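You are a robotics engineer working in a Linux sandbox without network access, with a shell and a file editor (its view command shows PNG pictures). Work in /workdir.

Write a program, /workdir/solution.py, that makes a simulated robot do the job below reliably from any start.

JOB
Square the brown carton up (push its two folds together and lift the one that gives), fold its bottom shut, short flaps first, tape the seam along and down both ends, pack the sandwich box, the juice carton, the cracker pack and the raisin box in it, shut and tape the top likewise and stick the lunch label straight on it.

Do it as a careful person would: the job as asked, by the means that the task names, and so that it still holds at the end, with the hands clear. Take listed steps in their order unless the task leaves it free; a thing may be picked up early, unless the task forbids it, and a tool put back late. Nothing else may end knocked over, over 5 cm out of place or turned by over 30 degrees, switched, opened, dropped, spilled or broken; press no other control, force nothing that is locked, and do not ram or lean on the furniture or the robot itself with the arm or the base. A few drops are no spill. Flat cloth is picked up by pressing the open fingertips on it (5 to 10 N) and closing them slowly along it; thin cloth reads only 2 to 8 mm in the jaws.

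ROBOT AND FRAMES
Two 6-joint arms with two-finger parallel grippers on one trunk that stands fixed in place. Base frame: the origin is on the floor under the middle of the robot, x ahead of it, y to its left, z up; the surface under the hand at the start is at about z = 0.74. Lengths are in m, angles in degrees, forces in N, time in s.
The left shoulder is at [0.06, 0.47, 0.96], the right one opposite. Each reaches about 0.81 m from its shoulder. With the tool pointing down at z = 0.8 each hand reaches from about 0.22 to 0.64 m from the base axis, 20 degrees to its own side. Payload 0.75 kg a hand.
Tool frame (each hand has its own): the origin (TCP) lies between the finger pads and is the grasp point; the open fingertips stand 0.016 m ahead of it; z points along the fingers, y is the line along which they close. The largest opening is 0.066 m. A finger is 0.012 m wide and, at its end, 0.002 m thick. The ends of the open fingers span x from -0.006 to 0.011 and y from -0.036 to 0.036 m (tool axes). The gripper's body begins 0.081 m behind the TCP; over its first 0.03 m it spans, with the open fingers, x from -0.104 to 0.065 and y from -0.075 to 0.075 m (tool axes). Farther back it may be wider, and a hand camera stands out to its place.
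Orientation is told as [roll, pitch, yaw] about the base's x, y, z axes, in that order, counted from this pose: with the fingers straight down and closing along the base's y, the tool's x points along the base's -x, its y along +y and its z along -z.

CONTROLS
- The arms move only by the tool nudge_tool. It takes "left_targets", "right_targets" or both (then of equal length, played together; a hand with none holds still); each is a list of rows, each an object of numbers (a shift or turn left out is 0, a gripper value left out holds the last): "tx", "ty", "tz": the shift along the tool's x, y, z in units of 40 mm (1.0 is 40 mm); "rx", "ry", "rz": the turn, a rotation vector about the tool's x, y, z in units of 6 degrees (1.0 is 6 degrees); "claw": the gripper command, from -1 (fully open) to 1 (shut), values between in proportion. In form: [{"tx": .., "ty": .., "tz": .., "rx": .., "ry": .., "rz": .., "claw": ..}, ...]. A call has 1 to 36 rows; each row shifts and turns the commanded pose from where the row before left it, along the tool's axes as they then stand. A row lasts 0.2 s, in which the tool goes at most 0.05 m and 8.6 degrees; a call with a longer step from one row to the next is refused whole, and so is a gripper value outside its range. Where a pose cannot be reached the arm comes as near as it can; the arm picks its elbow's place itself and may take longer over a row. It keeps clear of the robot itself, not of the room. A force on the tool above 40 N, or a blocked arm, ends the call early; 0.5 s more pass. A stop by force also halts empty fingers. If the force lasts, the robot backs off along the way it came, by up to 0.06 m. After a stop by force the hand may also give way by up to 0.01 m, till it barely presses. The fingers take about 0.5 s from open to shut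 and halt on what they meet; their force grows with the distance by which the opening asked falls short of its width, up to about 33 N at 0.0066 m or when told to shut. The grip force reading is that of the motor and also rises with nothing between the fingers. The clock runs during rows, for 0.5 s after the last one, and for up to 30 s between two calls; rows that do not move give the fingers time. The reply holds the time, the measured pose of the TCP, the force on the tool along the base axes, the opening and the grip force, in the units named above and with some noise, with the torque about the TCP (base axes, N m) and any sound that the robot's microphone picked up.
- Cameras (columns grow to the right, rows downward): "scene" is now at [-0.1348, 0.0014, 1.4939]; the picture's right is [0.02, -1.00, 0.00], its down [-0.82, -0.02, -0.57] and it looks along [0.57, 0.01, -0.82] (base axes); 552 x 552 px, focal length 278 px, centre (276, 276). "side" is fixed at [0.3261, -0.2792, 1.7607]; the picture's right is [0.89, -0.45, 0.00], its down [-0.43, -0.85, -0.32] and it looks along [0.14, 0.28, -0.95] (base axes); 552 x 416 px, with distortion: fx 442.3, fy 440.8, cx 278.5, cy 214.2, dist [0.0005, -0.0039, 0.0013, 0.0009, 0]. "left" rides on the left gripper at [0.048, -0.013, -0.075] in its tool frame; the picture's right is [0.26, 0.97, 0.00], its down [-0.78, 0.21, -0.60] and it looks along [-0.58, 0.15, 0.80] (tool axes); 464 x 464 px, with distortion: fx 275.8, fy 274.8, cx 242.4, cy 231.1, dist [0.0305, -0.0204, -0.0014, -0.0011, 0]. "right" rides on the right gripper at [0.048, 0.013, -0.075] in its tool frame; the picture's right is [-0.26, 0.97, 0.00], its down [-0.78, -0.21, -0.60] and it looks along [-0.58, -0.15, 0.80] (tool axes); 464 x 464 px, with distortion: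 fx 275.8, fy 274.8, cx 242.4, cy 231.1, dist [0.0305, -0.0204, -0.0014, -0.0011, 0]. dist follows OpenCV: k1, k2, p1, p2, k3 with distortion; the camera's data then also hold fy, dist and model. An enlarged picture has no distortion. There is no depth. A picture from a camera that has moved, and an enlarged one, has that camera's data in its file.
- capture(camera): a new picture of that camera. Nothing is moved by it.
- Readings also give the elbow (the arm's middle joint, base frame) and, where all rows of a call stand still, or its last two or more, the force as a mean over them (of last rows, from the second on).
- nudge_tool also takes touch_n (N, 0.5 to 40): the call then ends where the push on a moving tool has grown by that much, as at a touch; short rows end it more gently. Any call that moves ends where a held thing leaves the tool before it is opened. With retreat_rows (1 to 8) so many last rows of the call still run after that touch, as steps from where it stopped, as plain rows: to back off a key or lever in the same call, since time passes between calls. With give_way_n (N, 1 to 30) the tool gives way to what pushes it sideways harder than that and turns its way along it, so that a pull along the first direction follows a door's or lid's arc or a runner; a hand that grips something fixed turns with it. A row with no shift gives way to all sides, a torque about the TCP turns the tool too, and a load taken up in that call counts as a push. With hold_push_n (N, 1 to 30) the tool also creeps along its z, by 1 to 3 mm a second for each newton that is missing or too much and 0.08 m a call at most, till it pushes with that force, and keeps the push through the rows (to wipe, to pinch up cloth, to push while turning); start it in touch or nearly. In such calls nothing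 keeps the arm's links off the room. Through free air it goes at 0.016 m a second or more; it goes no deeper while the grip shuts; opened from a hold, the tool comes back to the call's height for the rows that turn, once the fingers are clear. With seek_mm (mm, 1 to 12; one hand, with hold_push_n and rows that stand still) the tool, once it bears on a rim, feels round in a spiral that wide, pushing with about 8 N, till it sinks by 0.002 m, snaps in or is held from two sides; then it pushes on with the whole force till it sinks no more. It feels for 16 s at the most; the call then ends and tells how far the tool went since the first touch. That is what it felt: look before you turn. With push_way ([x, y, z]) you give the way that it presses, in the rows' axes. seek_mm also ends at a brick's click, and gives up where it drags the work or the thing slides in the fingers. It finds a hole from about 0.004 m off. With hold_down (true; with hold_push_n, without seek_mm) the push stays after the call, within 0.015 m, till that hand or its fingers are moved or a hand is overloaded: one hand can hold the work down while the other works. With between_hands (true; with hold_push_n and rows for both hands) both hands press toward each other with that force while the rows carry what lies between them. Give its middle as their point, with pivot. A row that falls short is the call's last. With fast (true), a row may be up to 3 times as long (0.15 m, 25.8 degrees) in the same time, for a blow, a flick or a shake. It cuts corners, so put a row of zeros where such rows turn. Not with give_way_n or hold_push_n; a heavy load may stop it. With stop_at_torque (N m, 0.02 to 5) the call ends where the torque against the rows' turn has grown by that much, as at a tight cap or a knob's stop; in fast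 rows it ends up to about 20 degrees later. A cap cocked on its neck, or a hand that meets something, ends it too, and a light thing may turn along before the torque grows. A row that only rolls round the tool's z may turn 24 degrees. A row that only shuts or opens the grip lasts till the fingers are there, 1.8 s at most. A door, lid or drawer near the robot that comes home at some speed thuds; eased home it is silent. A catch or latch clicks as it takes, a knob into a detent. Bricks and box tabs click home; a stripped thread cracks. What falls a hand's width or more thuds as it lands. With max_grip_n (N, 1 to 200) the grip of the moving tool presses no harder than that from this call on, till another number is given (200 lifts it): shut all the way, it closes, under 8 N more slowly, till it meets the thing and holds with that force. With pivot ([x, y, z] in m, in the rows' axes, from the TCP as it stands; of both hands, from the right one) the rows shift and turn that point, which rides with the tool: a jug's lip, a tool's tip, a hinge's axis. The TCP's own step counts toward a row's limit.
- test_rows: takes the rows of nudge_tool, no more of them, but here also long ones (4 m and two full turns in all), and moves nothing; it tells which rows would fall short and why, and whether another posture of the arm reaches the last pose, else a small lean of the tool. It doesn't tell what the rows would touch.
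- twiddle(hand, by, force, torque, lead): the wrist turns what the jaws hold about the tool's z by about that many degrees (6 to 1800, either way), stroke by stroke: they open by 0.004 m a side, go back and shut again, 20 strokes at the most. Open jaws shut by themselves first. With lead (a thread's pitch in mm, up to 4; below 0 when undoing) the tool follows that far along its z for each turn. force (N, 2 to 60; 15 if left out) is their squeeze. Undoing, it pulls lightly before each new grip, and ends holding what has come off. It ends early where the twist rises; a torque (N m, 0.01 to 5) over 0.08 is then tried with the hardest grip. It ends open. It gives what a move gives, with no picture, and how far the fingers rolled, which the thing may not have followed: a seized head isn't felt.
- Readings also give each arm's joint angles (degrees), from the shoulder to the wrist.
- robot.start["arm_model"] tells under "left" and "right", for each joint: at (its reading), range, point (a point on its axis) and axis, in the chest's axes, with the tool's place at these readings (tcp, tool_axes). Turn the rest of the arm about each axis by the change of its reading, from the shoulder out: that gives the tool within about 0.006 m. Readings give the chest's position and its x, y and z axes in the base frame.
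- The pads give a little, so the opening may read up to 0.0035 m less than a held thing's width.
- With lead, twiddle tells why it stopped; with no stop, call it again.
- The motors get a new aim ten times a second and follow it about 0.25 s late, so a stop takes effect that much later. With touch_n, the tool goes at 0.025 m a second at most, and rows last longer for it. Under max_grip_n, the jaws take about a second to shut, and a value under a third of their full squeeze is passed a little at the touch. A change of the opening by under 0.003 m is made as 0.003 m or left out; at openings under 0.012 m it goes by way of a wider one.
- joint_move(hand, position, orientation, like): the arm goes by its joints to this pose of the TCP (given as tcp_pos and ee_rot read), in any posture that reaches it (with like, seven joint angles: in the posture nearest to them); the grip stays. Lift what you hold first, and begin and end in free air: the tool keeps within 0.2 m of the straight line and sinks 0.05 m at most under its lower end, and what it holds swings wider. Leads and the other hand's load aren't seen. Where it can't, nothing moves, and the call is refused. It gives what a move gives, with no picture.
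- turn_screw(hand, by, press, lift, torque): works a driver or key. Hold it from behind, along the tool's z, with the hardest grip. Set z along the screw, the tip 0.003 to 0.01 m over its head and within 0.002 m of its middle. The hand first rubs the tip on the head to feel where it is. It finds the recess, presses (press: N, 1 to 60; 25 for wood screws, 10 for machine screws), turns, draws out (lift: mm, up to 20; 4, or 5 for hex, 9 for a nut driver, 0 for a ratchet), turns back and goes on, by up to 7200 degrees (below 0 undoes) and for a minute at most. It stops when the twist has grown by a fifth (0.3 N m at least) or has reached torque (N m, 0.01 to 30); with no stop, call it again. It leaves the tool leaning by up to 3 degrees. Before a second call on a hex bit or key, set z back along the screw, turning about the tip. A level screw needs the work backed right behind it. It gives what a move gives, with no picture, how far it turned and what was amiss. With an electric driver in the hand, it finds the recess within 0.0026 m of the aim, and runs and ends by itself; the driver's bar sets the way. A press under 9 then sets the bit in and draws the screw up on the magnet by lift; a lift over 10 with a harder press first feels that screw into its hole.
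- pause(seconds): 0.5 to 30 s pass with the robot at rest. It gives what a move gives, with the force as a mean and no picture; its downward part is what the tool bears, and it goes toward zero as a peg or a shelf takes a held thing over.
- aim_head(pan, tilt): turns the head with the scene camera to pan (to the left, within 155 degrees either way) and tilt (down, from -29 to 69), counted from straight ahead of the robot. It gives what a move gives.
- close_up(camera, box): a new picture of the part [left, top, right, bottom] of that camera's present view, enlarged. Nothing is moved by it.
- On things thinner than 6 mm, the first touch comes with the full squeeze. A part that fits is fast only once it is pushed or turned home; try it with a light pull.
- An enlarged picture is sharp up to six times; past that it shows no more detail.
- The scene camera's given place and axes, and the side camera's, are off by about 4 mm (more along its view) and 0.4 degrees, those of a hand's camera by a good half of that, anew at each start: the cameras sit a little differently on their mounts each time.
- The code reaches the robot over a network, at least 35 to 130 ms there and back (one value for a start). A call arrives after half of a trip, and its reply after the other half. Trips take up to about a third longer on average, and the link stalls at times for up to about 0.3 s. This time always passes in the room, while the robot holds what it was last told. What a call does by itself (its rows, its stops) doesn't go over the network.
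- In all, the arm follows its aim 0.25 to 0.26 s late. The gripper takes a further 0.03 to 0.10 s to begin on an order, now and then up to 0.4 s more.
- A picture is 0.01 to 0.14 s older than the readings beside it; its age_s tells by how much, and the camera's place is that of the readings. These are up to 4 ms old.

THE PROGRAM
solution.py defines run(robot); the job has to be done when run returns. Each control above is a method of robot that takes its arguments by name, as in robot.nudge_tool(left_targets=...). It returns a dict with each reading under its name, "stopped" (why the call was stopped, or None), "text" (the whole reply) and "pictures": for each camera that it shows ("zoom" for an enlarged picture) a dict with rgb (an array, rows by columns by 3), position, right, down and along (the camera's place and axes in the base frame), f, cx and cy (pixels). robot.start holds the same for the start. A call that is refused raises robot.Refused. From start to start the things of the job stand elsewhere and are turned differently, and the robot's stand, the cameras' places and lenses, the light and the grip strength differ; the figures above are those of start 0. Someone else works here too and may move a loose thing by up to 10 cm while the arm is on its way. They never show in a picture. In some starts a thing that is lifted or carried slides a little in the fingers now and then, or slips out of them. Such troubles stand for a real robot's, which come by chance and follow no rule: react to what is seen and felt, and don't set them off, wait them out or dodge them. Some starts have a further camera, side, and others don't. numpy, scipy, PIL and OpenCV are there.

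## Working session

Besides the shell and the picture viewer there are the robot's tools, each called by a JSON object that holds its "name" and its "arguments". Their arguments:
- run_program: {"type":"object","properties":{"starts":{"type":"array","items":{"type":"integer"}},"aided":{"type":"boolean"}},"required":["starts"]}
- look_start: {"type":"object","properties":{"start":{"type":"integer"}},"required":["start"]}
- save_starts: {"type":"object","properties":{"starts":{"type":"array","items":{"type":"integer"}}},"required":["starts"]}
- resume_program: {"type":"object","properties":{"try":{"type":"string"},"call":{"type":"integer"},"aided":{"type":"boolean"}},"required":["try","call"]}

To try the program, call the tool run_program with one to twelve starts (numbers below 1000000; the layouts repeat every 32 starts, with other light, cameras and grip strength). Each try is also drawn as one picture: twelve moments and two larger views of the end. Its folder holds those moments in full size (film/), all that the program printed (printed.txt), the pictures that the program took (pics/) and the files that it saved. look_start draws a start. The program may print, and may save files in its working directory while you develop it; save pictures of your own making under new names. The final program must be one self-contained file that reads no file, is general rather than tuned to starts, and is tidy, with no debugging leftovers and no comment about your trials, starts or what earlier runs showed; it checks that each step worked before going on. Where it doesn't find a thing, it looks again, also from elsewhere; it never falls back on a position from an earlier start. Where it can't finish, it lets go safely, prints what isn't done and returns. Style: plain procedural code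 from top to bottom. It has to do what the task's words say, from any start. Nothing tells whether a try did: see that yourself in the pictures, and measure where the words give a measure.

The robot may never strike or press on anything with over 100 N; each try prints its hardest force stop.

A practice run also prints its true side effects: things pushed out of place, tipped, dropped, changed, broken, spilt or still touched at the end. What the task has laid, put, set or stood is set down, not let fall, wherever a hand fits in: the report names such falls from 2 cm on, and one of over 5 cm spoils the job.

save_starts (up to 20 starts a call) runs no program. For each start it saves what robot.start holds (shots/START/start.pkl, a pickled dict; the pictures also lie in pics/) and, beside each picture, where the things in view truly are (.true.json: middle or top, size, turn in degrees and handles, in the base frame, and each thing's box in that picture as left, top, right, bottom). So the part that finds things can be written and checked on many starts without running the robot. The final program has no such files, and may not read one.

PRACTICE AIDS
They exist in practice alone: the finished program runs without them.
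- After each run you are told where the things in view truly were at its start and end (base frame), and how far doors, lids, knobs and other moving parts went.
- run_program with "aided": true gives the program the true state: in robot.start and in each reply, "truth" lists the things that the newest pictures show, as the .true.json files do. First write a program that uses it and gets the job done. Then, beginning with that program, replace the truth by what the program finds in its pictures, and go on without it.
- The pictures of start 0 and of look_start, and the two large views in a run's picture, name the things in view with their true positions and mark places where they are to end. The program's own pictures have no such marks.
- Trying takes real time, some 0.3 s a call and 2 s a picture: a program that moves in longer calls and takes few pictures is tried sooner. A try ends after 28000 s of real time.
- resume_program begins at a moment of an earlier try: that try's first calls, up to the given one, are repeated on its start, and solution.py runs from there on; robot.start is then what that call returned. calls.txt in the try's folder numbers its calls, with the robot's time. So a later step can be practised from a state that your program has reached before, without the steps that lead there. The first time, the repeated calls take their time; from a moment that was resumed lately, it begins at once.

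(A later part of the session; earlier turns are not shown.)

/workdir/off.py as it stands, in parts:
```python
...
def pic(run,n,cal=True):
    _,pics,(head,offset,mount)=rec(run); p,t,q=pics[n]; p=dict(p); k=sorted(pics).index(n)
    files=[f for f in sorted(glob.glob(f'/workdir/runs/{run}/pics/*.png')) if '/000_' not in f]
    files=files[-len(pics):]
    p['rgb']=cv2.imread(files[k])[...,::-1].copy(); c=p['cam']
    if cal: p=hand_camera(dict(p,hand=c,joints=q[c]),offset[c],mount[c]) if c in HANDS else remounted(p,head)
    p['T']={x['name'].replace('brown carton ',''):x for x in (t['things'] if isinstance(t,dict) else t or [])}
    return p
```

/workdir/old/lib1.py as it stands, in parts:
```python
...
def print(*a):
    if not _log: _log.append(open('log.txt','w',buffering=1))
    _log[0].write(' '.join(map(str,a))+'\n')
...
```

```bash
cd /workdir; cat src/00_base.py src/80_run.py
```

```text
"""Square up, tape, pack, shut and label a lunch carton with two arms."""
from contextlib import suppress

import cv2
import numpy as np
from scipy.ndimage import map_coordinates
from scipy.spatial.transform import Rotation

X, Y, Z = np.eye(3)
TABLE = 0.74
HANDS = ("left", "right")
SIDE = {"left": -1, "right": 1}
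S = {}  # what the program knows: readings, commands, calibration


class Trouble(Exception):
    """A step cannot be done."""


# ---------------------------------------------------------------- geometry

def sind(a):
    return np.sin(np.radians(a))


def cosd(a):
    return np.cos(np.radians(a))


def atand(y, x):
    return np.degrees(np.arctan2(y, x))


def wrap(a, period=360):
    return (a + period / 2) % period - period / 2


def norm(v):
    return float(np.linalg.norm(v))


def unit(v):
    return np.asarray(v, float) / norm(v)


def vec(*v):
    return np.array(v, float)


def rx(a):
    c, s = cosd(a), sind(a)
    return np.array([[1, 0, 0], [0, c, -s], [0, s, c]])


def ry(a):
    c, s = cosd(a), sind(a)
    return np.array([[c, 0, s], [0, 1, 0], [-s, 0, c]])


def rz(a):
    c, s = cosd(a), sind(a)
    return np.array([[c, -s, 0], [s, c, 0], [0, 0, 1]])


def turn(vector):
    return Rotation.from_rotvec(vector, degrees=True).as_matrix()


def rotvec(R):
    return Rotation.from_matrix(R).as_rotvec(degrees=True)


def heading(azimuth, tilt=90):
    """A direction at this azimuth, tilted this far from straight down."""
    return vec(cosd(azimuth) * sind(tilt), sind(azimuth) * sind(tilt), -cosd(tilt))


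def axes(z, x=None, y=None):
    """Tool axes with the fingers along z, and x or y as near as can be to the given one."""
    z = unit(z)
    if y is not None:
        x = np.cross(y, z)
    x = unit(x - z * np.dot(x, z))
    return np.column_stack([x, np.cross(z, x), z])


def tip_at(point, R):
    """The tool pose that has the fingertips at this point."""
    return point - 0.016 * R[:, 2], R


def blend(a, b, t):
    return a[0] + (b[0] - a[0]) * t, a[1] @ turn(rotvec(a[1].T @ b[1]) * t)


def compose(a, b):
    return a[0] + a[1] @ b[0], a[1] @ b[1]


def inverse(a):
    return -a[1].T @ a[0], a[1].T


def shifted(pose, by):
    return pose[0] + by, pose[1]


# -------------------------------------------------------------- kinematics

DOWN = np.diag([-1.0, 1.0, -1.0])
Q_LOW = vec(-175, -104, 2, -175, -105, -175)
Q_HIGH = vec(175, 70, 178, 175, 126, 175)
UPPER_ARM = vec(0.05955, 0, 0.3)
FOREARM, HAND = 0.3, 0.1997
SAG = vec(0, 0.11, 0.09, 0.5, 0.2, 0.5)  # degrees per N m of the arm's own weight
GIVE = vec(0.76, 0.22, 0.24, 0.65, 0.2, 5.5)  # degrees per N m from outside
FRICTION = vec(0.08, 0.66, 0.4, 0.14, 0.18, 0.12)  # degrees by which a moving joint trails


def shoulder(hand):
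    return vec(0.06, -0.47 * SIDE[hand], 0.96)


def bearing(hand, point):
    d = point - shoulder(hand)
    return atand(d[1], d[0])


def links(hand, q):
    """The joints' axes and places, and the tool's pose."""
    s = SIDE[hand]
    waist = rz(s * q[0])
    upper = waist @ ry(q[1])
    fore = upper @ ry(q[2])
    fork = fore @ rz(s * q[3])
    R = fork @ ry(q[4]) @ rz(s * q[5])
    top = shoulder(hand)
    elbow = top + upper @ UPPER_ARM
    wrist = elbow + FOREARM * fore[:, 2]
    axis = np.array([s * Z, waist[:, 1], waist[:, 1], s * fore[:, 2], fork[:, 1], s * R[:, 2]])
    return axis, np.array([top, top, elbow, wrist, wrist, wrist]), (wrist + HAND * R[:, 2], R)


def forward(hand, q):
    return links(hand, q)[2]


def arm_angles(hand, wrist):
    """The first three joint angles that put the wrist here, or as near as the arm reaches."""
    d, upper = wrist - shoulder(hand), norm(UPPER_ARM)
    c = np.clip((d @ d - upper ** 2 - FOREARM ** 2) / (2 * upper * FOREARM), -1, 1)
    bend, crook = np.degrees(np.arccos(c)), atand(UPPER_ARM[0], UPPER_ARM[2])
    lift = atand(np.hypot(d[0], d[1]), d[2]) - atand(FOREARM * sind(bend), upper + FOREARM * c) - crook
    return vec(SIDE[hand] * atand(d[1], d[0]), lift, bend + crook)


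def postures(hand, pose, margin=0.0):
    """The sets of joint angles that reach this pose."""
    s, wrist = SIDE[hand], pose[0] - HAND * pose[1][:, 2]
    if norm(wrist - shoulder(hand)) > norm(UPPER_ARM) + FOREARM:
        return []
    arm = arm_angles(hand, wrist)
    M = (rz(s * arm[0]) @ ry(arm[1] + arm[2])).T @ pose[1]
    pitch = np.degrees(np.arccos(np.clip(M[2, 2], -1, 1)))
    both = [vec(*arm, s * atand(f * M[1, 2], f * M[0, 2]), f * pitch, s * atand(f * M[2, 1], -f * M[2, 0])) for f in (1, -1)]
    return [q for q in both if np.all(q > Q_LOW + margin) and np.all(q < Q_HIGH - margin)]


def nearest_posture(hand, pose, like):
    found = postures(hand, pose)
    if not found:
        raise Trouble(f"the {hand} hand cannot reach {np.round(pose[0], 3)}")
    return min(found, key=lambda q: np.abs(q - like).sum())


def ease(hand, poses, pitch=1):
    """The posture from which the arm best follows these poses, and how many degrees it has to spare.

    A wrist that is pitched to the same side as `pitch` is preferred.
    """
    best = (None, -90)
    for first in postures(hand, poses[0]):
        way = [first]
        for pose in poses[1:]:
            way += sorted(postures(hand, pose), key=lambda q: np.abs(q - way[-1]).sum())[:1]
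        if len(way) == len(poses):
            way = np.array(way)
            jump = np.abs(np.diff(way, axis=0)).max(initial=0)
            spare = min((way - Q_LOW).min(), (Q_HIGH - way).min(), np.abs(way[:, 4]).min() - 10, way[:, 2].min() - 20, 70 - jump)
            spare = min(spare, 25 if first[4] * pitch > 0 else 18) - np.abs(way[:, [3, 5]]).mean() / 20
            best = max(best, (first, spare), key=lambda b: b[1])
    return best


def droop(hand, q):
    """How far the joints give way under the arm's weight and its load."""
    axis, at, (p, R) = links(hand, q)
    top, elbow, wrist = at[1], at[2], at[3]
    masses = [(1, 0.8, top + 0.75 * (elbow - top)), (2, 1.11, elbow + 0.49 * (wrist - elbow)),
              (4, 0.53, wrist + 0.058 * R[:, 2]), (5, 0.59, wrist + R @ vec(-0.024, 0, 0.112))]
    torque = np.zeros(6)
    for last, mass, centre in masses:
        torque[:last + 1] += (np.cross(centre - at, -9.81 * mass * Z) * axis).sum(1)[:last + 1]
    mass, centre = S["load"][hand]
    outside = np.cross(p + R @ centre - at, -9.81 * mass * Z) - np.cross(p + R @ S["point"][hand] - at, S["push"][hand])
    return SAG * torque + GIVE * (outside * axis).sum(1)


# ------------------------------------------------------------------ motion

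def call(name, **arguments):
    try:
        reply = getattr(S["robot"], name)(**arguments)
    except S["robot"].Refused as refusal:
        raise stop(str(refusal))
    if "left_tcp_pos" in reply:
        S["reading"] = reply
    return reply


def read_joints(hand):
    return np.delete(S["reading"][hand + "_joint angles"], 2)


def read_pose(hand):
    r = S["reading"]
    return np.array(r[hand + "_tcp_pos"]), Rotation.from_euler("xyz", r[hand + "_ee_rot"], degrees=True).as_matrix() @ DOWN


def corrected(hand, q, pose, offset):
    """A pose as read, put right by the offsets of the joints."""
    return compose(compose(forward(hand, q + offset), inverse(forward(hand, q))), pose)


def pose_of(hand):
    """Where the tool truly is."""
    return corrected(hand, read_joints(hand), read_pose(hand), S["offset"][hand])


def aim_of(hand):
    """Where the tool was last meant to be."""
    return forward(hand, S["aim"][hand])


def width_of(hand):
    return S["reading"][hand + "_gripper_width"]


def force_on(hand):
    return np.array(S["reading"][hand + "_ft_force"])


def begin(robot):
    S.clear()
    S.update(robot=robot, reading=robot.start, aim={}, sent={}, lean={}, load={}, push={}, point={}, order={}, lost={},
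             offset={}, mount={}, head=np.zeros(6), things={}, at={}, held={}, holding=None, without={}, done=[], doubts=[])
    for hand in HANDS:
        S["offset"][hand], S["mount"][hand] = np.zeros(6), np.zeros(6)
        S["load"][hand], S["point"][hand] = (0.0, np.zeros(3)), 0.016 * Z
        take_stock(hand)


def take_stock(hand):
    """Start afresh from where the arm has come to rest."""
    S["aim"][hand] = read_joints(hand) + S["offset"][hand]
    S["sent"][hand], S["lean"][hand], S["push"][hand] = read_pose(hand), np.zeros(6), np.zeros(3)
    S["order"][hand], S["lost"][hand] = read_joints(hand), True


def command_for(hand, q):
    """The joint command that brings the arm truly to q, against sag and friction."""
    order = q - S["offset"][hand] - droop(hand, q)
    S["lean"][hand] = np.clip(S["lean"][hand] + (order - S["order"][hand]) / 0.15, -1, 1)
    S["aim"][hand], S["order"][hand] = q, order
    return np.clip(order + FRICTION * S["lean"][hand], Q_LOW + 0.2, Q_HIGH - 0.2)


def swing(hand, q):
    """Go by the joints; this also tells the arm its command anew after a stop."""
    order = command_for(hand, q)
    p, R = forward(hand, order)
    angles = Rotation.from_matrix(R @ DOWN).as_euler("xyz", degrees=True)
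    reply = call("joint_move", hand=hand, position=p.tolist(), orientation=angles.tolist(),
                 like=np.insert(order, 2, 0).tolist())
    S["sent"][hand], S["lost"][hand] = (p, R), False
    if reply["stopped"]:
        raise stop(reply["stopped"])


def stop(why):
    for hand in HANDS:
        take_stock(hand)
        if "left the tool" in why:
            let_go(hand)
    return Trouble("a hand was stopped: " + why[:90])


def wake(hand):
    if S["lost"][hand]:
        with suppress(Trouble):
            swing(hand, S["aim"][hand])


def row_count(a, b, speed, spin):
    return int(np.ceil(max(norm(b[0] - a[0]) / speed, norm(rotvec(a[1].T @ b[1])) / spin) / 0.2 - 1e-6))


def move(left=None, right=None, speed=0.12, spin=32, rest=0, grip=None, push=None, least=1, **options):
    """Take one hand or both through these poses on straight lines, pushing with the given forces."""
    ways = {h: [w] if isinstance(w, tuple) else list(w) for h, w in zip(HANDS, (left, right)) if w is not None}
    for h in ways:
        wake(h)
    steps = {h: [] for h in ways}
    last = {h: aim_of(h) for h in ways}
    for goals in zip(*ways.values()):
        n = max([least] + [row_count(last[h], g, speed, spin) for h, g in zip(ways, goals)])
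        for h, g in zip(ways, goals):
            steps[h] += [blend(last[h], g, (k + 1) / n) for k in range(n)]
            last[h] = g
    joints, orders = {}, {}
    for h in ways:
        joints[h] = [S["aim"][h]]
        for pose in steps[h]:
            joints[h].append(nearest_posture(h, pose, joints[h][-1]))
    for h in ways:
        orders[h] = []
        pushes = np.linspace(S["push"][h], (push or {}).get(h, S["push"][h]), len(joints[h]))
        for q, S["push"][h] in zip(joints[h][1:], pushes[1:]):
            orders[h].append(forward(h, command_for(h, q)))
        orders[h] += orders[h][-1:] * rest
    play(orders, grip or {}, options)


def play(orders, grip, options):
    lines = {h: [S["sent"][h]] for h in orders}
    for goals in zip(*orders.values()):
        n = max([1] + [row_count(lines[h][-1], g, 0.24, 42) for h, g in zip(orders, goals)])
        for h, g in zip(orders, goals):
            lines[h] += [blend(lines[h][-1], g, (k + 1) / n) for k in range(n)]
    total = len(next(iter(lines.values()))) - 1
    for first in range(0, total, 36):
        parts = {h: line[first:first + 37] for h, line in lines.items()}
        targets = {h + "_targets": [as_row(a, b, grip.get(h)) for a, b in zip(part, part[1:])] for h, part in parts.items()}
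        reply = call("nudge_tool", **targets, **options)
        if reply["stopped"] or "out of reach" in reply["text"]:
            raise stop(reply["stopped"] or "out of reach")
        for h, part in parts.items():
            S["sent"][h] = part[-1]


def as_row(a, b, opening):
    units = np.r_[a[1].T @ (b[0] - a[0]) / 0.04, rotvec(a[1].T @ b[1]) / 6]
    row = dict(zip(("tx", "ty", "tz", "rx", "ry", "rz"), units.tolist()))
    if opening is not None:
        row["claw"] = float(np.clip(1 - 2 * opening / 0.066, -1, 1))
    return row


def go(hand, way, grip=None, push=None, **options):
    move(**{hand: way}, grip=None if grip is None else {hand: grip}, push=None if push is None else {hand: push}, **options)


def step(hand, by, **options):
    go(hand, shifted(aim_of(hand), by), **options)


def check_free(hand, limit):
    """Make sure that nothing has held this hand up on its way down."""
    if (pose_of(hand)[0] - aim_of(hand)[0])[2] > limit:
        raise Trouble(f"the {hand} hand has met something")


def jaws(hand, opening, rows=3, **options):
    """Open or shut the fingers to this width; returns the width they have come to."""
    reply = call("nudge_tool", **{hand + "_targets": [as_row(S["sent"][hand], S["sent"][hand], opening)] * rows}, **options)
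    if reply["stopped"]:
        raise stop(reply["stopped"])
    return width_of(hand)


# ------------------------------------------------------ ways through free air

CORNERS = np.array([[i, j, k] for i in (0, 1) for j in (0, 1) for k in (0, 1)], float)
GRIPPER = np.vstack([np.linspace(a, b, 4) * (1, s, 1) for s in (-1, 1) for a, b in (
    ((0, 0, 16), (20, 20, -50)), ((0, 36, 16), (20, 55, -50)), ((0, 36, 16), (-20, 55, -50)), ((20, 76, -74), (20, 10, -74)),
    ((-20, 76, -74), (-20, 10, -74)), ((20, 76, -98), (-20, 76, -98)), ((65, 24, -70), (65, 24, -90)),
    ((-50, 22, -110), (-104, 22, -96)), ((-113, 22, -120), (-60, 22, -137)), ((35, 35, -110), (35, 35, -205)),
    ((-35, 35, -110), (-35, 35, -205)))]) / 1000
HAND_BOXES = np.array([((0, 0, -30), (20, 50, 46)), ((0, 0, -86), (20, 76, 12)), ((-24, 0, -103), (89, 24, 34)), ((0, 0, -155), (35, 35, 50))]) / 1000
FURNITURE = [((vec(0, 0, TABLE - 1), np.eye(3)), vec(2, 2, 1))]
DECK = vec(0.19, 0, 0.835)  # the front edge of the robot's deck
BODY = [((vec(*middle), np.eye(3)), vec(*half)) for middle, half in (  # the robot's deck, its mast and the feet of its arms
    (DECK - (1, 0, 1), (1, 2, 1)), ((-0.2, 0, 1.2), (0.08, 0.06, 0.4)),
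    ((0.06, -0.47, 0.83), (0.11, 0.09, 0.085)), ((0.06, 0.47, 0.83), (0.11, 0.09, 0.085)))]
HOME = {h: vec(0.22, -0.42 * SIDE[h], 1.24) for h in HANDS}  # a place for the wrist that is clear of everything


def placed(pose, points):
    return pose[0] + points @ pose[1].T


def lattice(low, high, spacing=0.03):
    """Points all over a box."""
    lines = [np.unique(np.linspace(a, b, int((b - a) / spacing) + 2)) for a, b in zip(low, high)]
    return np.stack(np.meshgrid(*lines), -1).reshape(-1, 3)


def footprint(x, half):
    """Points all over a rectangle, deep enough in the table to tell how far it overlaps a thing."""
    return placed((vec(x[0], x[1], TABLE - 0.1), rz(x[2])), lattice((-half[0], -half[1], 0), (*half, 0), 0.014))


def mark(name, pose, low, high):
    """Note a box that the arms have to keep clear of, in the axes of this pose; it reaches down to the floor."""
    low = (*low[:2], -TABLE)
    S["things"][name] = (compose(pose, (np.add(low, high) / 2, np.eye(3))), np.subtract(high, low) / 2)


def take_up(hand, name, points, load=(0.0, np.zeros(3))):
    """Note that this hand holds a thing that takes up these points in the tool's axes."""
    S["holding"], S["held"], S["load"][hand], S["taken at"] = name, {hand: points}, load, aim_of(hand)
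    S["things"].pop(name, None)


def let_go(hand):
    S["holding"], S["held"], S["load"][hand] = None, {}, (0.0, np.zeros(3))


def gap_to(points, boxes):
    """The least distance of the points from these boxes, each given by its pose and half sides."""
    middles, turns, halves = (np.array(part) for part in zip(*[(p, R, half) for (p, R), half in boxes]))
    out = np.abs((points - middles[:, None]) @ turns) - halves[:, None]
    return (np.linalg.norm(np.maximum(out, 0), axis=2) + np.minimum(out.max(2), 0)).min()


def arm_boxes(hand):
    _, at, (p, R) = links(hand, S["aim"][hand])
    forearm = ((at[2] + at[3]) / 2, axes(at[3] - at[2], x=Z)), vec(0.035, 0.035, 0.17)
    return [((p + R @ middle, R), half) for middle, half in HAND_BOXES] + [forearm]


def obstacles(hand):
    """The boxes that this hand keeps clear of: the room, the robot's body and its other arm."""
    return FURNITURE + BODY + list(S["things"].values()) + arm_boxes(HANDS[hand == "left"])


def clearance(hand, q, boxes):
    _, at, pose = links(hand, q)
    forearm = np.linspace(at[2], at[3], 5) - 0.035 * Z
    return gap_to(np.vstack([placed(pose, GRIPPER), placed(pose, S["held"].get(hand, GRIPPER[:1])), forearm]), boxes)


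def wrist_of(hand, q):
    return links(hand, q)[1][3]


def leg(hand, a, b):
    """Postures on the way from a to b, the wrist on a straight line and its joints turning evenly."""
    first, last = wrist_of(hand, a), wrist_of(hand, b)
    count = int(max(np.abs(b - a).max() / 7, norm(last - first) / 0.035)) + 1
    return [np.r_[arm_angles(hand, first + (last - first) * t), (a + (b - a) * t)[3:]] for t in np.arange(1, count + 1) / count]


def route(hand, start, end):
    """The shortest chain of legs that keeps clear of the things, by way of raised postures where needed."""
    stops, boxes = [start, end], obstacles(hand)
    for q in (start, end):
        out = [wrist_of(hand, q) - shoulder(hand) + up * Z for up in (0.06, 0.12, 0.2)]
        wrists = [shoulder(hand) + d * min(1, 0.53 / norm(d)) for d in out] + [HOME[hand]]
        stops += [np.r_[arm_angles(hand, w), q[3:]] for w in wrists]
    gaps = [clearance(hand, q, boxes) for q in stops]
    queue, done = [(0, 0, [])], set()
    while True:
        queue.sort(key=lambda entry: entry[0])
        cost, at, legs = queue.pop(0)
        if at == 1:
            return legs
        if at in done:
            continue
        done.add(at)
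        for to in set(range(len(stops))) - done:
            way = leg(hand, stops[at], stops[to])
            need = min(0.03, gaps[at] - 0.003 if at == 0 else 1, gaps[to] - 0.003 if to == 1 else 1)
            short = max(0, need - min(clearance(hand, q, boxes) for q in way))
            queue.append((cost + len(way) + 2 + 10000 * short, to, legs + way))


def travel(hand, end, grip=None):
    """Go through free air to this posture; the wrist passes its stretched posture only at home, by its joints."""
    wake(hand)
    S["push"][hand] = np.zeros(3)
    if S["aim"][hand][4] * end[4] < 0:
        before, after = (np.r_[arm_angles(hand, HOME[hand]), 0, s * 22 * np.sign(end[4]), end[5]] for s in (-1, 1))
        travel(hand, before, grip)
        swing(hand, after)
    play({hand: [forward(hand, command_for(hand, q)) for q in route(hand, S["aim"][hand], end)]}, {hand: grip}, {})


def approach(hand, poses, grip=None):
    """Travel to the first of these poses, in the posture from which the arm best follows the rest."""
    q = ease(hand, poses, S["aim"][hand][4])[0]
    if q is None:
        raise Trouble(f"the {hand} hand cannot reach {np.round(poses[-1][0], 3)}")
    travel(hand, q, grip)


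def park(*hands):
    for hand in hands:
        home = np.r_[arm_angles(hand, HOME[hand]), 0, 100, 0]
        if np.abs(S["aim"][hand] - home).max() > 5:
            travel(hand, home)


def lack(room, wanted):
    """A penalty for having less room than wanted; it grows steeply where hardly any is left."""
    return (max(0.0, wanted - room) ** 2 + 100 * max(0.0, 0.3 * wanted - room) ** 2) * 1e4


def crowding(points, wanted=0.02, but=("carton",)):
    """A penalty for points that come near the things, but for those named."""
    return lack(gap_to(points, [box for name, box in S["things"].items() if name not in but]), wanted)


def strain(hand, poses, but=("carton",)):
    """A penalty for poses at the limits of the arm, or with little room round the hand."""
    stretch = max(norm(p - HAND * R[:, 2] - shoulder(hand)) for p, R in poses)
    points = np.vstack([placed(pose, GRIPPER) for pose in poses])
    room = crowding(points, 0.02, but) + lack(gap_to(points, BODY), 0.02)
    return lack(0.575 - stretch, 0.05) + lack(ease(hand, poses)[1] / 1000, 0.005) + room


# ------------------------------------------------------------------ the job

def withdraw():
    """After a mishap: free both hands, raise them, and put the tape gun back."""
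    if S["holding"] not in (None, "label"):
        hand = next(iter(S["held"]))
        if width_of(hand) < 0.008:
            let_go(hand)
    for hand in HANDS:
        S["point"][hand] = 0.016 * Z
        with suppress(Trouble):
            wake(hand)
            if hand not in S["held"]:
                jaws(hand, min(width_of(hand) + 0.015, 0.066), max_grip_n=200)
            step(hand, 0.05 * Z - 0.02 * aim_of(hand)[1][:, 2], push=0 * Z, speed=0.06)
    if S["holding"] == "gun":
        lay_gun()
    park(*HANDS)


def put_back():
    """Set down what is still held, where it was taken from."""
    for hand in list(S["held"]):
        approach(hand, [shifted(S["taken at"], 0.07 * Z), S["taken at"]])
        go(hand, S["taken at"], speed=0.05)
        jaws(hand, min(width_of(hand) + 0.02, 0.066))
        let_go(hand)


def see_to(step_of_job, *arguments):
    """Repeat a step till it is seen to be done; each round looks first and acts only if it has to."""
    why = "it does not come out right"
    for _ in range(8):
        try:
            if step_of_job(*arguments):
                return
        except Trouble as trouble:
            why = trouble
            note("TROUBLE", trouble)
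            print(f"Starting the step anew, since {trouble}.")
            with suppress(Trouble):
                withdraw()
    raise Trouble(why)


def get_ready():
    if "carton" not in S:
        calibrate()
    survey()
    return True


JOB = [("find the things", get_ready),
       ("square the carton up", square_up),
       ("stand it bottom up", stand_bottom_up),
       ("fold the short bottom flaps", fold_short_flaps, "bottom up"),
       ("turn it for taping", turn_for_taping, "bottom up"),
       ("fold the long bottom flaps", fold_long_flaps, "bottom up"),
       ("tape the bottom", tape_seam, "bottom up"),
       ("lay it on its end", lay_on_end),
       ("stand it upright", stand_upright),
       *[("pack the " + name, pack, name) for name in PACKS],
       ("fold the short top flaps", fold_short_flaps, "upright"),
       ("turn it for taping", turn_for_taping, "upright"),
       ("fold the long top flaps", fold_long_flaps, "upright"),
       ("tape the top", tape_seam, "upright"),
       ("stick the label on", stick_label)]


def run(robot):
    begin(robot)
    for k, (_, *step_of_job) in enumerate(JOB):
        try:
            see_to(*step_of_job)
        except Trouble as trouble:
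            with suppress(Trouble):
                put_back()
                withdraw()
            print(f"Stopped, since {trouble}. Not done:", "; ".join(name for name, *_ in JOB[k:]))
            return
    print("The carton is packed, taped and labelled" + "".join("; but " + doubt for doubt in S["doubts"]) + ".")
```

```bash
cd /workdir; cat > vs.py <<'E'
import sys,os,glob,re,cv2,numpy as np
rows=[]
for run in sorted(glob.glob('runs/%s_*'%sys.argv[1])):
    pics=sorted(os.path.basename(p) for p in glob.glob(run+'/pics/*.png'))
    pics.sort(key=lambda n:int(n.split('_')[0]))
    num={int(n.split('_')[0]):n for n in pics if not n.startswith('000')}
    sel=[]
    for k,n in num.items():
        if 'right' in n and k>100 and any('zoom' in num.get(k-d,'') for d in (2,3)) and not any('zoom' in num.get(k-d,'') for d in (4,5,6)):
            z=[num[k-d] for d in (2,3) if 'zoom' in num.get(k-d,'')][0]
            sel+= [z,n]
    sel=sel[-4:]+[pics[-1]]
    print(run,sel)
    ims=[]
    for n in sel:
        im=cv2.imread(run+'/pics/'+n); s=330/max(im.shape[:2]); im=cv2.resize(im,None,fx=s,fy=s,interpolation=cv2.INTER_AREA)
        c=np.zeros((330,330,3),np.uint8); c[:im.shape[0],:im.shape[1]]=im[:330,:330]
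        cv2.putText(c,run[-7:]+' '+n[:-4],(3,12),0,.4,(0,255,255),1); ims.append(c)
    while len(ims)<5: ims.append(np.zeros((330,330,3),np.uint8))
    rows.append(np.hstack(ims))
cv2.imwrite('v/a.png',np.vstack(rows[:3]))
if len(rows)>3: cv2.imwrite('v/b.png',np.vstack(rows[3:6]))
E
python3 vs.py 080
```

```text
runs/080_start16 ['268_zoom.png', '270_right.png', '503_zoom.png', '505_right.png', '559_zoom.png']
runs/080_start17 ['270_zoom.png', '272_right.png', '505_zoom.png', '507_right.png', '560_zoom.png']
runs/080_start18 ['523_zoom.png', '525_right.png', '579_zoom.png']
runs/080_start19 ['270_zoom.png', '272_right.png', '504_zoom.png', '506_right.png', '565_zoom.png']
runs/080_start20 ['284_zoom.png', '286_right.png', '518_zoom.png', '520_right.png', '573_zoom.png']
runs/080_start21 ['270_zoom.png', '272_right.png', '517_zoom.png', '519_right.png', '573_zoom.png']
```

{"name": "run_program", "arguments": {"starts": [22,23,24,25,26,27]}}

```text
start 22: the program ran to its end; ended at 1018 s after 508 calls; force stops 0; side effects: none; picture: runs/081_start22/film.png
truly, at the start (base frame, m): brown carton middle [0.441, 0.053, 0.742], turned -97.0 degrees; sandwich box middle [0.576, 0.324, 0.764], turned -90.0 degrees; brown carton inside top [0.397, 0.059, 0.818], turned -97.0 degrees; juice carton middle [0.498, 0.324, 0.763], turned -90.0 degrees; cracker pack middle [0.425, 0.325, 0.758], turned -90.0 degrees; raisin box middle [0.355, 0.326, 0.755], turned -90.0 degrees; lunch label middle [0.515, -0.301, 0.815], turned -121.0 degrees; lunch tray middle [0.468, 0.325, 0.745], turned -90.0 degrees; brown carton back bottom flap middle [0.335, -0.085, 0.751], turned to 0.0 degrees (shut 90.0, open 0.0); brown carton back wall middle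 [0.423, -0.096, 0.751], turned to 178.0 degrees (shut 90.0, open 0.0); brown carton front bottom flap middle [0.353, 0.064, 0.742], turned to 0.0 degrees (shut 90.0, open 0.0); brown carton left bottom flap middle [0.361, 0.093, 0.748], turned to 0.0 degrees (shut 90.0, open 0.0); brown carton back top flap middle [0.511, -0.106, 0.751], turned to 0.0 degrees (shut 90.0, open 0.0); brown carton left wall middle [0.445, 0.083, 0.748], turned to 2.0 degrees (shut 90.0, open 0.0); brown carton front top flap middle [0.529, 0.042, 0.742], turned to 0.0 degrees (shut 90.0, open 0.0); brown carton left top flap middle [0.529, 0.073, 0.748], turned to 0.0 degrees (shut 90.0, open 0.0)
truly, at the end (base frame, m): brown carton middle [0.377, 0.004, 0.792], turned -28.0 degrees; sandwich box middle [0.288, -0.033, 0.767], turned -118.0 degrees; brown carton inside top [0.342, -0.064, 0.748], turned -28.0 degrees; juice carton middle [0.401, -0.089, 0.766], turned -118.0 degrees; cracker pack middle [0.349, -0.057, 0.757], turned -117.0 degrees; raisin box middle [0.361, -0.037, 0.782], turned -117.0 degrees; lunch label middle [0.336, -0.085, 0.845], turned -118.0 degrees; red tape gun middle [0.341, -0.348, 0.769], turned -94.0 degrees; brown carton back wall middle [0.31, -0.135, 0.792], turned to 91.9 degrees (shut 90.0, open 0.0); brown carton back top flap middle [0.328, -0.101, 0.843], turned to 90.2 degrees (shut 90.0, open 0.0); lunch tray middle [0.468, 0.325, 0.745], turned -90.0 degrees; brown carton right top flap middle [0.404, -0.099, 0.839], turned to 89.9 degrees (shut 90.0, open 0.0); label feeder middle [0.537, -0.314, 0.777], turned -121.0 degrees
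truly, parts that move: brown carton back bottom flap turns from 90 (shut) to 0 (open) degrees: 0 at the start, 0 to 90.4 on the way, 90 at the end; brown carton back wall turns from 90 (shut) to 0 (open) degrees: 178 at the start, 45 to 178 on the way, 91.9 at the end; brown carton front bottom flap turns from 90 (shut) to 0 (open) degrees: 0 at the start, -1.3 to 90.3 on the way, 90 at the end; brown carton left bottom flap turns from 90 (shut) to 0 (open) degrees: 0 at the start, 0 to 134.1 on the way, 89.7 at the end; brown carton back top flap turns from 90 (shut) to 0 (open) degrees: 0 at the start, -1.4 to 90.3 on the way, 90.2 at the end; brown carton left wall turns from 90 (shut) to 0 (open) degrees: 2 at the start, 2 to 135 on the way, 88.1 at the end; brown carton front top flap turns from 90 (shut) to 0 (open) degrees: 0 at the start, 0 to 90.4 on the way, 90.2 at the end; brown carton left top flap turns from 90 (shut) to 0 (open) degrees: 0 at the start, 0 to 122.5 on the way, 89.9 at the end
The carton is packed, taped and labelled.

start 23: the program ran to its end; ended at 236 s after 150 calls; force stops 0; side effects: none; picture: runs/081_start23/film.png
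truly, at the start (base frame, m): brown carton middle [0.488, 0.184, 0.742], turned -80.0 degrees; sandwich box middle [0.342, 0.429, 0.764], turned 83.0 degrees; brown carton inside top [0.444, 0.177, 0.818], turned -80.0 degrees; juice carton middle [0.419, 0.419, 0.763], turned 83.0 degrees; cracker pack middle [0.491, 0.41, 0.758], turned 83.0 degrees; raisin box middle [0.561, 0.401, 0.755], turned 83.0 degrees; lunch label middle [0.544, -0.273, 0.815], turned -96.0 degrees; brown carton back bottom flap middle [0.425, 0.022, 0.751], turned to 0.0 degrees (shut 90.0, open 0.0); brown carton front bottom flap middle [0.4, 0.17, 0.742], turned to 0.0 degrees (shut 90.0, open 0.0); lunch tray middle [0.449, 0.415, 0.745], turned 83.0 degrees; brown carton left bottom flap middle [0.399, 0.2, 0.748], turned to 0.0 degrees (shut 90.0, open 0.0); brown carton back wall middle [0.512, 0.037, 0.751], turned to 178.0 degrees (shut 90.0, open 0.0); brown carton left wall middle [0.483, 0.214, 0.748], turned to 2.0 degrees (shut 90.0, open 0.0); red tape gun middle [0.363, -0.249, 0.769], turned -101.0 degrees; brown carton back top flap middle [0.6, 0.051, 0.751], turned to 0.0 degrees (shut 90.0, open 0.0); brown carton front top flap middle [0.575, 0.199, 0.742], turned to 0.0 degrees (shut 90.0, open 0.0)
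truly, at the end (base frame, m): brown carton middle [0.488, 0.184, 0.742], turned -80.0 degrees; sandwich box middle [0.342, 0.429, 0.764], turned 83.0 degrees; brown carton inside top [0.444, 0.177, 0.818], turned -80.0 degrees; juice carton middle [0.419, 0.419, 0.763], turned 83.0 degrees; cracker pack middle [0.491, 0.41, 0.758], turned 83.0 degrees; raisin box middle [0.561, 0.401, 0.755], turned 83.0 degrees; lunch label middle [0.544, -0.273, 0.815], turned -96.0 degrees; red tape gun middle [0.363, -0.249, 0.769], turned -101.0 degrees; lunch tray middle [0.449, 0.415, 0.745], turned 83.0 degrees; brown carton left bottom flap middle [0.399, 0.2, 0.748], turned to 0.0 degrees (shut 90.0, open 0.0); brown carton front bottom flap middle [0.4, 0.17, 0.742], turned to 0.0 degrees (shut 90.0, open 0.0)
truly, parts that move: brown carton back bottom flap turns from 90 (shut) to 0 (open) degrees: 0 at the start, 0 to 0 on the way, 0 at the end; brown carton front bottom flap turns from 90 (shut) to 0 (open) degrees: 0 at the start, 0 to 0 on the way, 0 at the end; brown carton left bottom flap turns from 90 (shut) to 0 (open) degrees: 0 at the start, 0 to 0 on the way, 0 at the end; brown carton back wall turns from 90 (shut) to 0 (open) degrees: 178 at the start, 178 to 178 on the way, 178 at the end; brown carton left wall turns from 90 (shut) to 0 (open) degrees: 2 at the start, 2 to 2 on the way, 2 at the end; brown carton back top flap turns from 90 (shut) to 0 (open) degrees: 0 at the start, 0 to 0 on the way, 0 at the end; brown carton front top flap turns from 90 (shut) to 0 (open) degrees: 0 at the start, 0 to 0 on the way, 0 at the end; brown carton right bottom flap turns from 90 (shut) to 0 (open) degrees: -0 at the start, -0 to -0 on the way, -0 at the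 end
Starting the step anew, since the right hand cannot reach [0.303 0.002 0.769].
Starting the step anew, since the right hand cannot reach [0.303 0.002 0.769].
Starting the step anew, since the right hand cannot reach [0.303 0.002 0.769].
Starting the step anew, since the right hand cannot reach [0.303 0.002 0.769].
Starting the step anew, since the right hand cannot reach [0.303 0.002 0.769].
Starting the step anew, since the right hand cannot reach [0.303 0.002 0.769].
Starting the step anew, since the right hand cannot reach [0.303 0.002 0.769].
Starting the step anew, since the right hand cannot reach [0.303 0.002 0.769].
Stopped, since the right hand cannot reach [0.303 0.002 0.769]. Not done: square the carton up; stand it bottom up; fold the short bottom flaps; turn it for taping; fold the long bottom flaps; tape the bottom; lay it on its end; stand it upright; pack the sandwich box; pack the juice carton; pack the cracker pack; pack the raisin box; fold the short top flaps; turn it for taping; fold the long top flaps; tape the top; stick the label on

start 24: the program ran to its end; ended at 1007 s after 511 calls; force stops 0; side effects: none; picture: runs/081_start24/film.png
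truly, at the start (base frame, m): brown carton middle [0.445, 0.101, 0.742], turned -93.0 degrees; sandwich box middle [0.569, 0.354, 0.764], turned -89.0 degrees; brown carton inside top [0.401, 0.104, 0.818], turned -93.0 degrees; juice carton middle [0.491, 0.353, 0.763], turned -89.0 degrees; cracker pack middle [0.418, 0.351, 0.758], turned -89.0 degrees; raisin box middle [0.348, 0.35, 0.755], turned -89.0 degrees; lunch label middle [0.502, -0.318, 0.815], turned -74.0 degrees; brown carton back bottom flap middle [0.348, -0.044, 0.751], turned to 0.0 degrees (shut 90.0, open 0.0); lunch tray middle [0.461, 0.352, 0.745], turned -89.0 degrees; brown carton back wall middle [0.436, -0.049, 0.751], turned to 178.0 degrees (shut 90.0, open 0.0); brown carton front bottom flap middle [0.356, 0.106, 0.742], turned to 0.0 degrees (shut 90.0, open 0.0); brown carton left bottom flap middle [0.362, 0.136, 0.748], turned to 0.0 degrees (shut 90.0, open 0.0); brown carton left wall middle [0.447, 0.131, 0.748], turned to 2.0 degrees (shut 90.0, open 0.0); brown carton back top flap middle [0.525, -0.054, 0.751], turned to 0.0 degrees (shut 90.0, open 0.0); brown carton left top flap middle [0.532, 0.126, 0.748], turned to 0.0 degrees (shut 90.0, open 0.0); brown carton front top flap middle [0.534, 0.096, 0.742], turned to 0.0 degrees (shut 90.0, open 0.0)
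truly, at the end (base frame, m): brown carton middle [0.378, 0.011, 0.792], turned -30.0 degrees; sandwich box middle [0.286, -0.019, 0.767], turned 62.0 degrees; brown carton inside top [0.34, -0.056, 0.748], turned -30.0 degrees; juice carton middle [0.397, -0.081, 0.766], turned 58.0 degrees; cracker pack middle [0.346, -0.045, 0.757], turned 59.0 degrees; raisin box middle [0.358, -0.028, 0.782], turned 61.0 degrees; lunch label middle [0.335, -0.075, 0.845], turned -119.0 degrees; red tape gun middle [0.367, -0.372, 0.769], turned -91.0 degrees; lunch tray middle [0.461, 0.352, 0.745], turned -89.0 degrees; brown carton back wall middle [0.307, -0.126, 0.792], turned to 92.3 degrees (shut 90.0, open 0.0); brown carton back top flap middle [0.326, -0.093, 0.843], turned to 90.1 degrees (shut 90.0, open 0.0)
truly, parts that move: brown carton back bottom flap turns from 90 (shut) to 0 (open) degrees: 0 at the start, 0 to 90.4 on the way, 90 at the end; brown carton back wall turns from 90 (shut) to 0 (open) degrees: 178 at the start, 45 to 178 on the way, 92.3 at the end; brown carton front bottom flap turns from 90 (shut) to 0 (open) degrees: 0 at the start, -1.9 to 90.3 on the way, 90 at the end; brown carton left bottom flap turns from 90 (shut) to 0 (open) degrees: 0 at the start, 0 to 132.3 on the way, 89.7 at the end; brown carton left wall turns from 90 (shut) to 0 (open) degrees: 2 at the start, 2 to 135 on the way, 87.7 at the end; brown carton back top flap turns from 90 (shut) to 0 (open) degrees: 0 at the start, -1.4 to 90.3 on the way, 90.1 at the end; brown carton left top flap turns from 90 (shut) to 0 (open) degrees: 0 at the start, 0 to 125.2 on the way, 89.9 at the end; brown carton front top flap turns from 90 (shut) to 0 (open) degrees: 0 at the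 start, -0.1 to 90.3 on the way, 90.2 at the end
The carton is packed, taped and labelled.

start 25: the program ran to its end; ended at 1235 s after 640 calls; force stops 2, the hardest at 40 N; side effects: none; picture: runs/081_start25/film.png
truly, at the start (base frame, m): brown carton middle [0.381, 0.02, 0.742], turned -123.0 degrees; sandwich box middle [0.349, 0.23, 0.764], turned 169.0 degrees; brown carton inside top [0.344, 0.044, 0.818], turned -123.0 degrees; juice carton middle [0.364, 0.306, 0.763], turned 169.0 degrees; cracker pack middle [0.377, 0.378, 0.758], turned 169.0 degrees; raisin box middle [0.39, 0.447, 0.755], turned 169.0 degrees; lunch label middle [0.437, -0.301, 0.815], turned -121.0 degrees; brown carton back wall middle [0.299, -0.105, 0.751], turned to 178.0 degrees (shut 90.0, open 0.0); brown carton left wall middle [0.398, 0.045, 0.748], turned to 2.0 degrees (shut 90.0, open 0.0); brown carton back top flap middle [0.374, -0.154, 0.751], turned to 0.0 degrees (shut 90.0, open 0.0); brown carton back bottom flap middle [0.225, -0.057, 0.751], turned to 0.0 degrees (shut 90.0, open 0.0); brown carton front top flap middle [0.456, -0.029, 0.742], turned to 0.0 degrees (shut 90.0, open 0.0); brown carton left top flap middle [0.469, -0.001, 0.748], turned to 0.0 degrees (shut 90.0, open 0.0); brown carton front bottom flap middle [0.307, 0.069, 0.742], turned to 0.0 degrees (shut 90.0, open 0.0); brown carton left bottom flap middle [0.327, 0.092, 0.748], turned to 0.0 degrees (shut 90.0, open 0.0); leaflet middle [0.645, 0.003, 0.873], turned -86.0 degrees
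truly, at the end (base frame, m): brown carton middle [0.383, -0.008, 0.792], turned -35.0 degrees; sandwich box middle [0.284, -0.035, 0.767], turned -128.0 degrees; brown carton inside top [0.339, -0.071, 0.748], turned -35.0 degrees; juice carton middle [0.392, -0.101, 0.766], turned 53.0 degrees; cracker pack middle [0.343, -0.063, 0.757], turned 50.0 degrees; raisin box middle [0.352, -0.049, 0.782], turned -129.0 degrees; lunch label middle [0.323, -0.089, 0.845], turned -119.0 degrees; red tape gun middle [0.306, -0.444, 0.769], turned -70.0 degrees; lunch tray middle [0.369, 0.336, 0.745], turned 169.0 degrees; label feeder middle [0.459, -0.315, 0.777], turned -122.0 degrees; brown carton back wall middle [0.294, -0.134, 0.792], turned to 89.6 degrees (shut 90.0, open 0.0); brown carton back top flap middle [0.316, -0.102, 0.843], turned to 90.1 degrees (shut 90.0, open 0.0); brown carton right top flap middle [0.395, -0.11, 0.839], turned to 89.9 degrees (shut 90.0, open 0.0); cane basket middle [0.495, -0.528, 0.76], turned -90.0 degrees
truly, parts that move: brown carton back wall turns from 90 (shut) to 0 (open) degrees: 178 at the start, 45 to 178 on the way, 89.6 at the end; brown carton left wall turns from 90 (shut) to 0 (open) degrees: 2 at the start, 2 to 135 on the way, 90.4 at the end; brown carton back top flap turns from 90 (shut) to 0 (open) degrees: 0 at the start, -3.2 to 90.3 on the way, 90.1 at the end; brown carton back bottom flap turns from 90 (shut) to 0 (open) degrees: 0 at the start, 0 to 90.3 on the way, 90 at the end; brown carton front top flap turns from 90 (shut) to 0 (open) degrees: 0 at the start, 0 to 90.3 on the way, 90.2 at the end; brown carton left top flap turns from 90 (shut) to 0 (open) degrees: 0 at the start, 0 to 121.7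 on the way, 89.9 at the end; brown carton front bottom flap turns from 90 (shut) to 0 (open) degrees: 0 at the start, -1.4 to 90.3 on the way, 90 at the end; brown carton left bottom flap turns from 90 (shut) to 0 (open) degrees: 0 at the start, 0 to 137.4 on the way, 89.7 at the end
Starting the step anew, since a hand was stopped: stopped in row 12 (right hand): the force on the tool passed its limit at 40 N (the readin.
Starting the step anew, since a hand was stopped: stopped in row 10 (right hand): the arm was blocked; the commanded pose is now the measure.
The carton is packed, taped and labelled.

start 26: the program ran to its end; ended at 1010 s after 514 calls; force stops 0; side effects: none; picture: runs/081_start26/film.png
truly, at the start (base frame, m): brown carton middle [0.496, 0.018, 0.742], turned -118.0 degrees; sandwich box middle [0.492, 0.233, 0.764], turned 176.0 degrees; brown carton inside top [0.457, 0.04, 0.818], turned -118.0 degrees; juice carton middle [0.498, 0.311, 0.763], turned 176.0 degrees; cracker pack middle [0.503, 0.384, 0.758], turned 176.0 degrees; raisin box middle [0.509, 0.454, 0.755], turned 176.0 degrees; lunch label middle [0.56, -0.268, 0.815], turned -99.0 degrees; lunch tray middle [0.5, 0.341, 0.745], turned 176.0 degrees; brown carton left bottom flap middle [0.436, 0.085, 0.748], turned to 0.0 degrees (shut 90.0, open 0.0); brown carton back bottom flap middle [0.346, -0.071, 0.751], turned to 0.0 degrees (shut 90.0, open 0.0); brown carton front bottom flap middle [0.418, 0.061, 0.742], turned to 0.0 degrees (shut 90.0, open 0.0); brown carton left wall middle [0.51, 0.045, 0.748], turned to 2.0 degrees (shut 90.0, open 0.0); brown carton back wall middle [0.424, -0.113, 0.751], turned to 178.0 degrees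 (shut 90.0, open 0.0); brown carton back top flap middle [0.503, -0.156, 0.751], turned to 0.0 degrees (shut 90.0, open 0.0); brown carton left top flap middle [0.585, 0.004, 0.748], turned to 0.0 degrees (shut 90.0, open 0.0); brown carton front top flap middle [0.574, -0.024, 0.742], turned to 0.0 degrees (shut 90.0, open 0.0)
truly, at the end (base frame, m): brown carton middle [0.398, 0.012, 0.792], turned -28.0 degrees; sandwich box middle [0.303, -0.028, 0.767], turned -117.0 degrees; brown carton inside top [0.362, -0.056, 0.748], turned -28.0 degrees; juice carton middle [0.418, -0.078, 0.766], turned -116.0 degrees; cracker pack middle [0.366, -0.05, 0.757], turned -116.0 degrees; raisin box middle [0.375, -0.034, 0.782], turned -119.0 degrees; lunch label middle [0.358, -0.074, 0.845], turned -118.0 degrees; red tape gun middle [0.404, -0.378, 0.769], turned -88.0 degrees; brown carton back wall middle [0.332, -0.127, 0.792], turned to 92.6 degrees (shut 90.0, open 0.0); brown carton back top flap middle [0.35, -0.093, 0.843], turned to 90.2 degrees (shut 90.0, open 0.0)
truly, parts that move: brown carton left bottom flap turns from 90 (shut) to 0 (open) degrees: 0 at the start, 0 to 133.8 on the way, 89.7 at the end; brown carton back bottom flap turns from 90 (shut) to 0 (open) degrees: 0 at the start, -1.5 to 90.4 on the way, 90 at the end; brown carton front bottom flap turns from 90 (shut) to 0 (open) degrees: 0 at the start, -1.8 to 90.3 on the way, 90 at the end; brown carton left wall turns from 90 (shut) to 0 (open) degrees: 2 at the start, 2 to 135 on the way, 87.4 at the end; brown carton back wall turns from 90 (shut) to 0 (open) degrees: 178 at the start, 45 to 178 on the way, 92.6 at the end; brown carton back top flap turns from 90 (shut) to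 0 (open) degrees: 0 at the start, -1.9 to 90.3 on the way, 90.2 at the end; brown carton left top flap turns from 90 (shut) to 0 (open) degrees: 0 at the start, 0 to 122.4 on the way, 89.9 at the end; brown carton front top flap turns from 90 (shut) to 0 (open) degrees: 0 at the start, -0.1 to 90.3 on the way, 90.2 at the end
The carton is packed, taped and labelled.

start 27: the program ran to its end; ended at 978 s after 508 calls; force stops 0; side effects: none; picture: runs/081_start27/film.png
truly, at the start (base frame, m): brown carton middle [0.481, 0.081, 0.742], turned -89.0 degrees; sandwich box middle [0.569, 0.34, 0.764], turned -89.0 degrees; brown carton inside top [0.436, 0.08, 0.818], turned -89.0 degrees; juice carton middle [0.491, 0.339, 0.763], turned -89.0 degrees; cracker pack middle [0.418, 0.338, 0.758], turned -89.0 degrees; raisin box middle [0.348, 0.337, 0.755], turned -89.0 degrees; lunch label middle [0.51, -0.264, 0.815], turned -89.0 degrees; brown carton back bottom flap middle [0.395, -0.07, 0.751], turned to 0.0 degrees (shut 90.0, open 0.0); lunch tray middle [0.461, 0.339, 0.745], turned -89.0 degrees; brown carton front bottom flap middle [0.392, 0.08, 0.742], turned to 0.0 degrees (shut 90.0, open 0.0); brown carton left bottom flap middle [0.395, 0.11, 0.748], turned to 0.0 degrees (shut 90.0, open 0.0); brown carton back wall middle [0.484, -0.069, 0.751], turned to 178.0 degrees (shut 90.0, open 0.0); brown carton left wall middle [0.48, 0.111, 0.748], turned to 2.0 degrees (shut 90.0, open 0.0); brown carton back top flap middle [0.573, -0.067, 0.751], turned to 0.0 degrees (shut 90.0, open 0.0); teal t-shirt middle [0.757, 0.459, 0.788], its own corners (two of the hem, then the upper outer ends) [[0.766, 0.365, 0.748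], [0.739, 0.469, 0.746], [0.886, 0.378, 0.756], [0.698, 0.39, 0.745]], the middle of its top edge [0.79, 0.569, 0.749], 12% lying open; brown carton front top flap middle [0.57, 0.083, 0.742], turned to 0.0 degrees (shut 90.0, open 0.0)
truly, at the end (base frame, m): brown carton middle [0.391, 0.018, 0.792], turned -27.0 degrees; sandwich box middle [0.301, -0.024, 0.767], turned 61.0 degrees; brown carton inside top [0.357, -0.051, 0.748], turned -27.0 degrees; juice carton middle [0.414, -0.074, 0.766], turned -117.0 degrees; cracker pack middle [0.363, -0.043, 0.757], turned 61.0 degrees; raisin box middle [0.374, -0.025, 0.782], turned -119.0 degrees; lunch label middle [0.35, -0.07, 0.845], turned -117.0 degrees; red tape gun middle [0.325, -0.369, 0.769], turned -93.0 degrees; lunch tray middle [0.461, 0.339, 0.745], turned -89.0 degrees; brown carton back wall middle [0.328, -0.123, 0.792], turned to 92.6 degrees (shut 90.0, open 0.0); brown carton back top flap middle [0.345, -0.088, 0.843], turned to 90.2 degrees (shut 90.0, open 0.0)
truly, parts that move: brown carton back bottom flap turns from 90 (shut) to 0 (open) degrees: 0 at the start, -1.3 to 90.4 on the way, 90 at the end; brown carton front bottom flap turns from 90 (shut) to 0 (open) degrees: 0 at the start, -1.5 to 90.3 on the way, 90 at the end; brown carton left bottom flap turns from 90 (shut) to 0 (open) degrees: 0 at the start, 0 to 132.7 on the way, 89.7 at the end; brown carton back wall turns from 90 (shut) to 0 (open) degrees: 178 at the start, 45 to 178 on the way, 92.6 at the end; brown carton left wall turns from 90 (shut) to 0 (open) degrees: 2 at the start, 2 to 135 on the way, 87.4 at the end; brown carton back top flap turns from 90 (shut) to 0 (open) degrees: 0 at the start,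 -1.4 to 90.3 on the way, 90.2 at the end; brown carton front top flap turns from 90 (shut) to 0 (open) degrees: 0 at the start, -0.8 to 90.3 on the way, 90.2 at the end; brown carton left top flap turns from 90 (shut) to 0 (open) degrees: 0 at the start, 0 to 123.4 on the way, 89.9 at the end
The carton is packed, taped and labelled.
```

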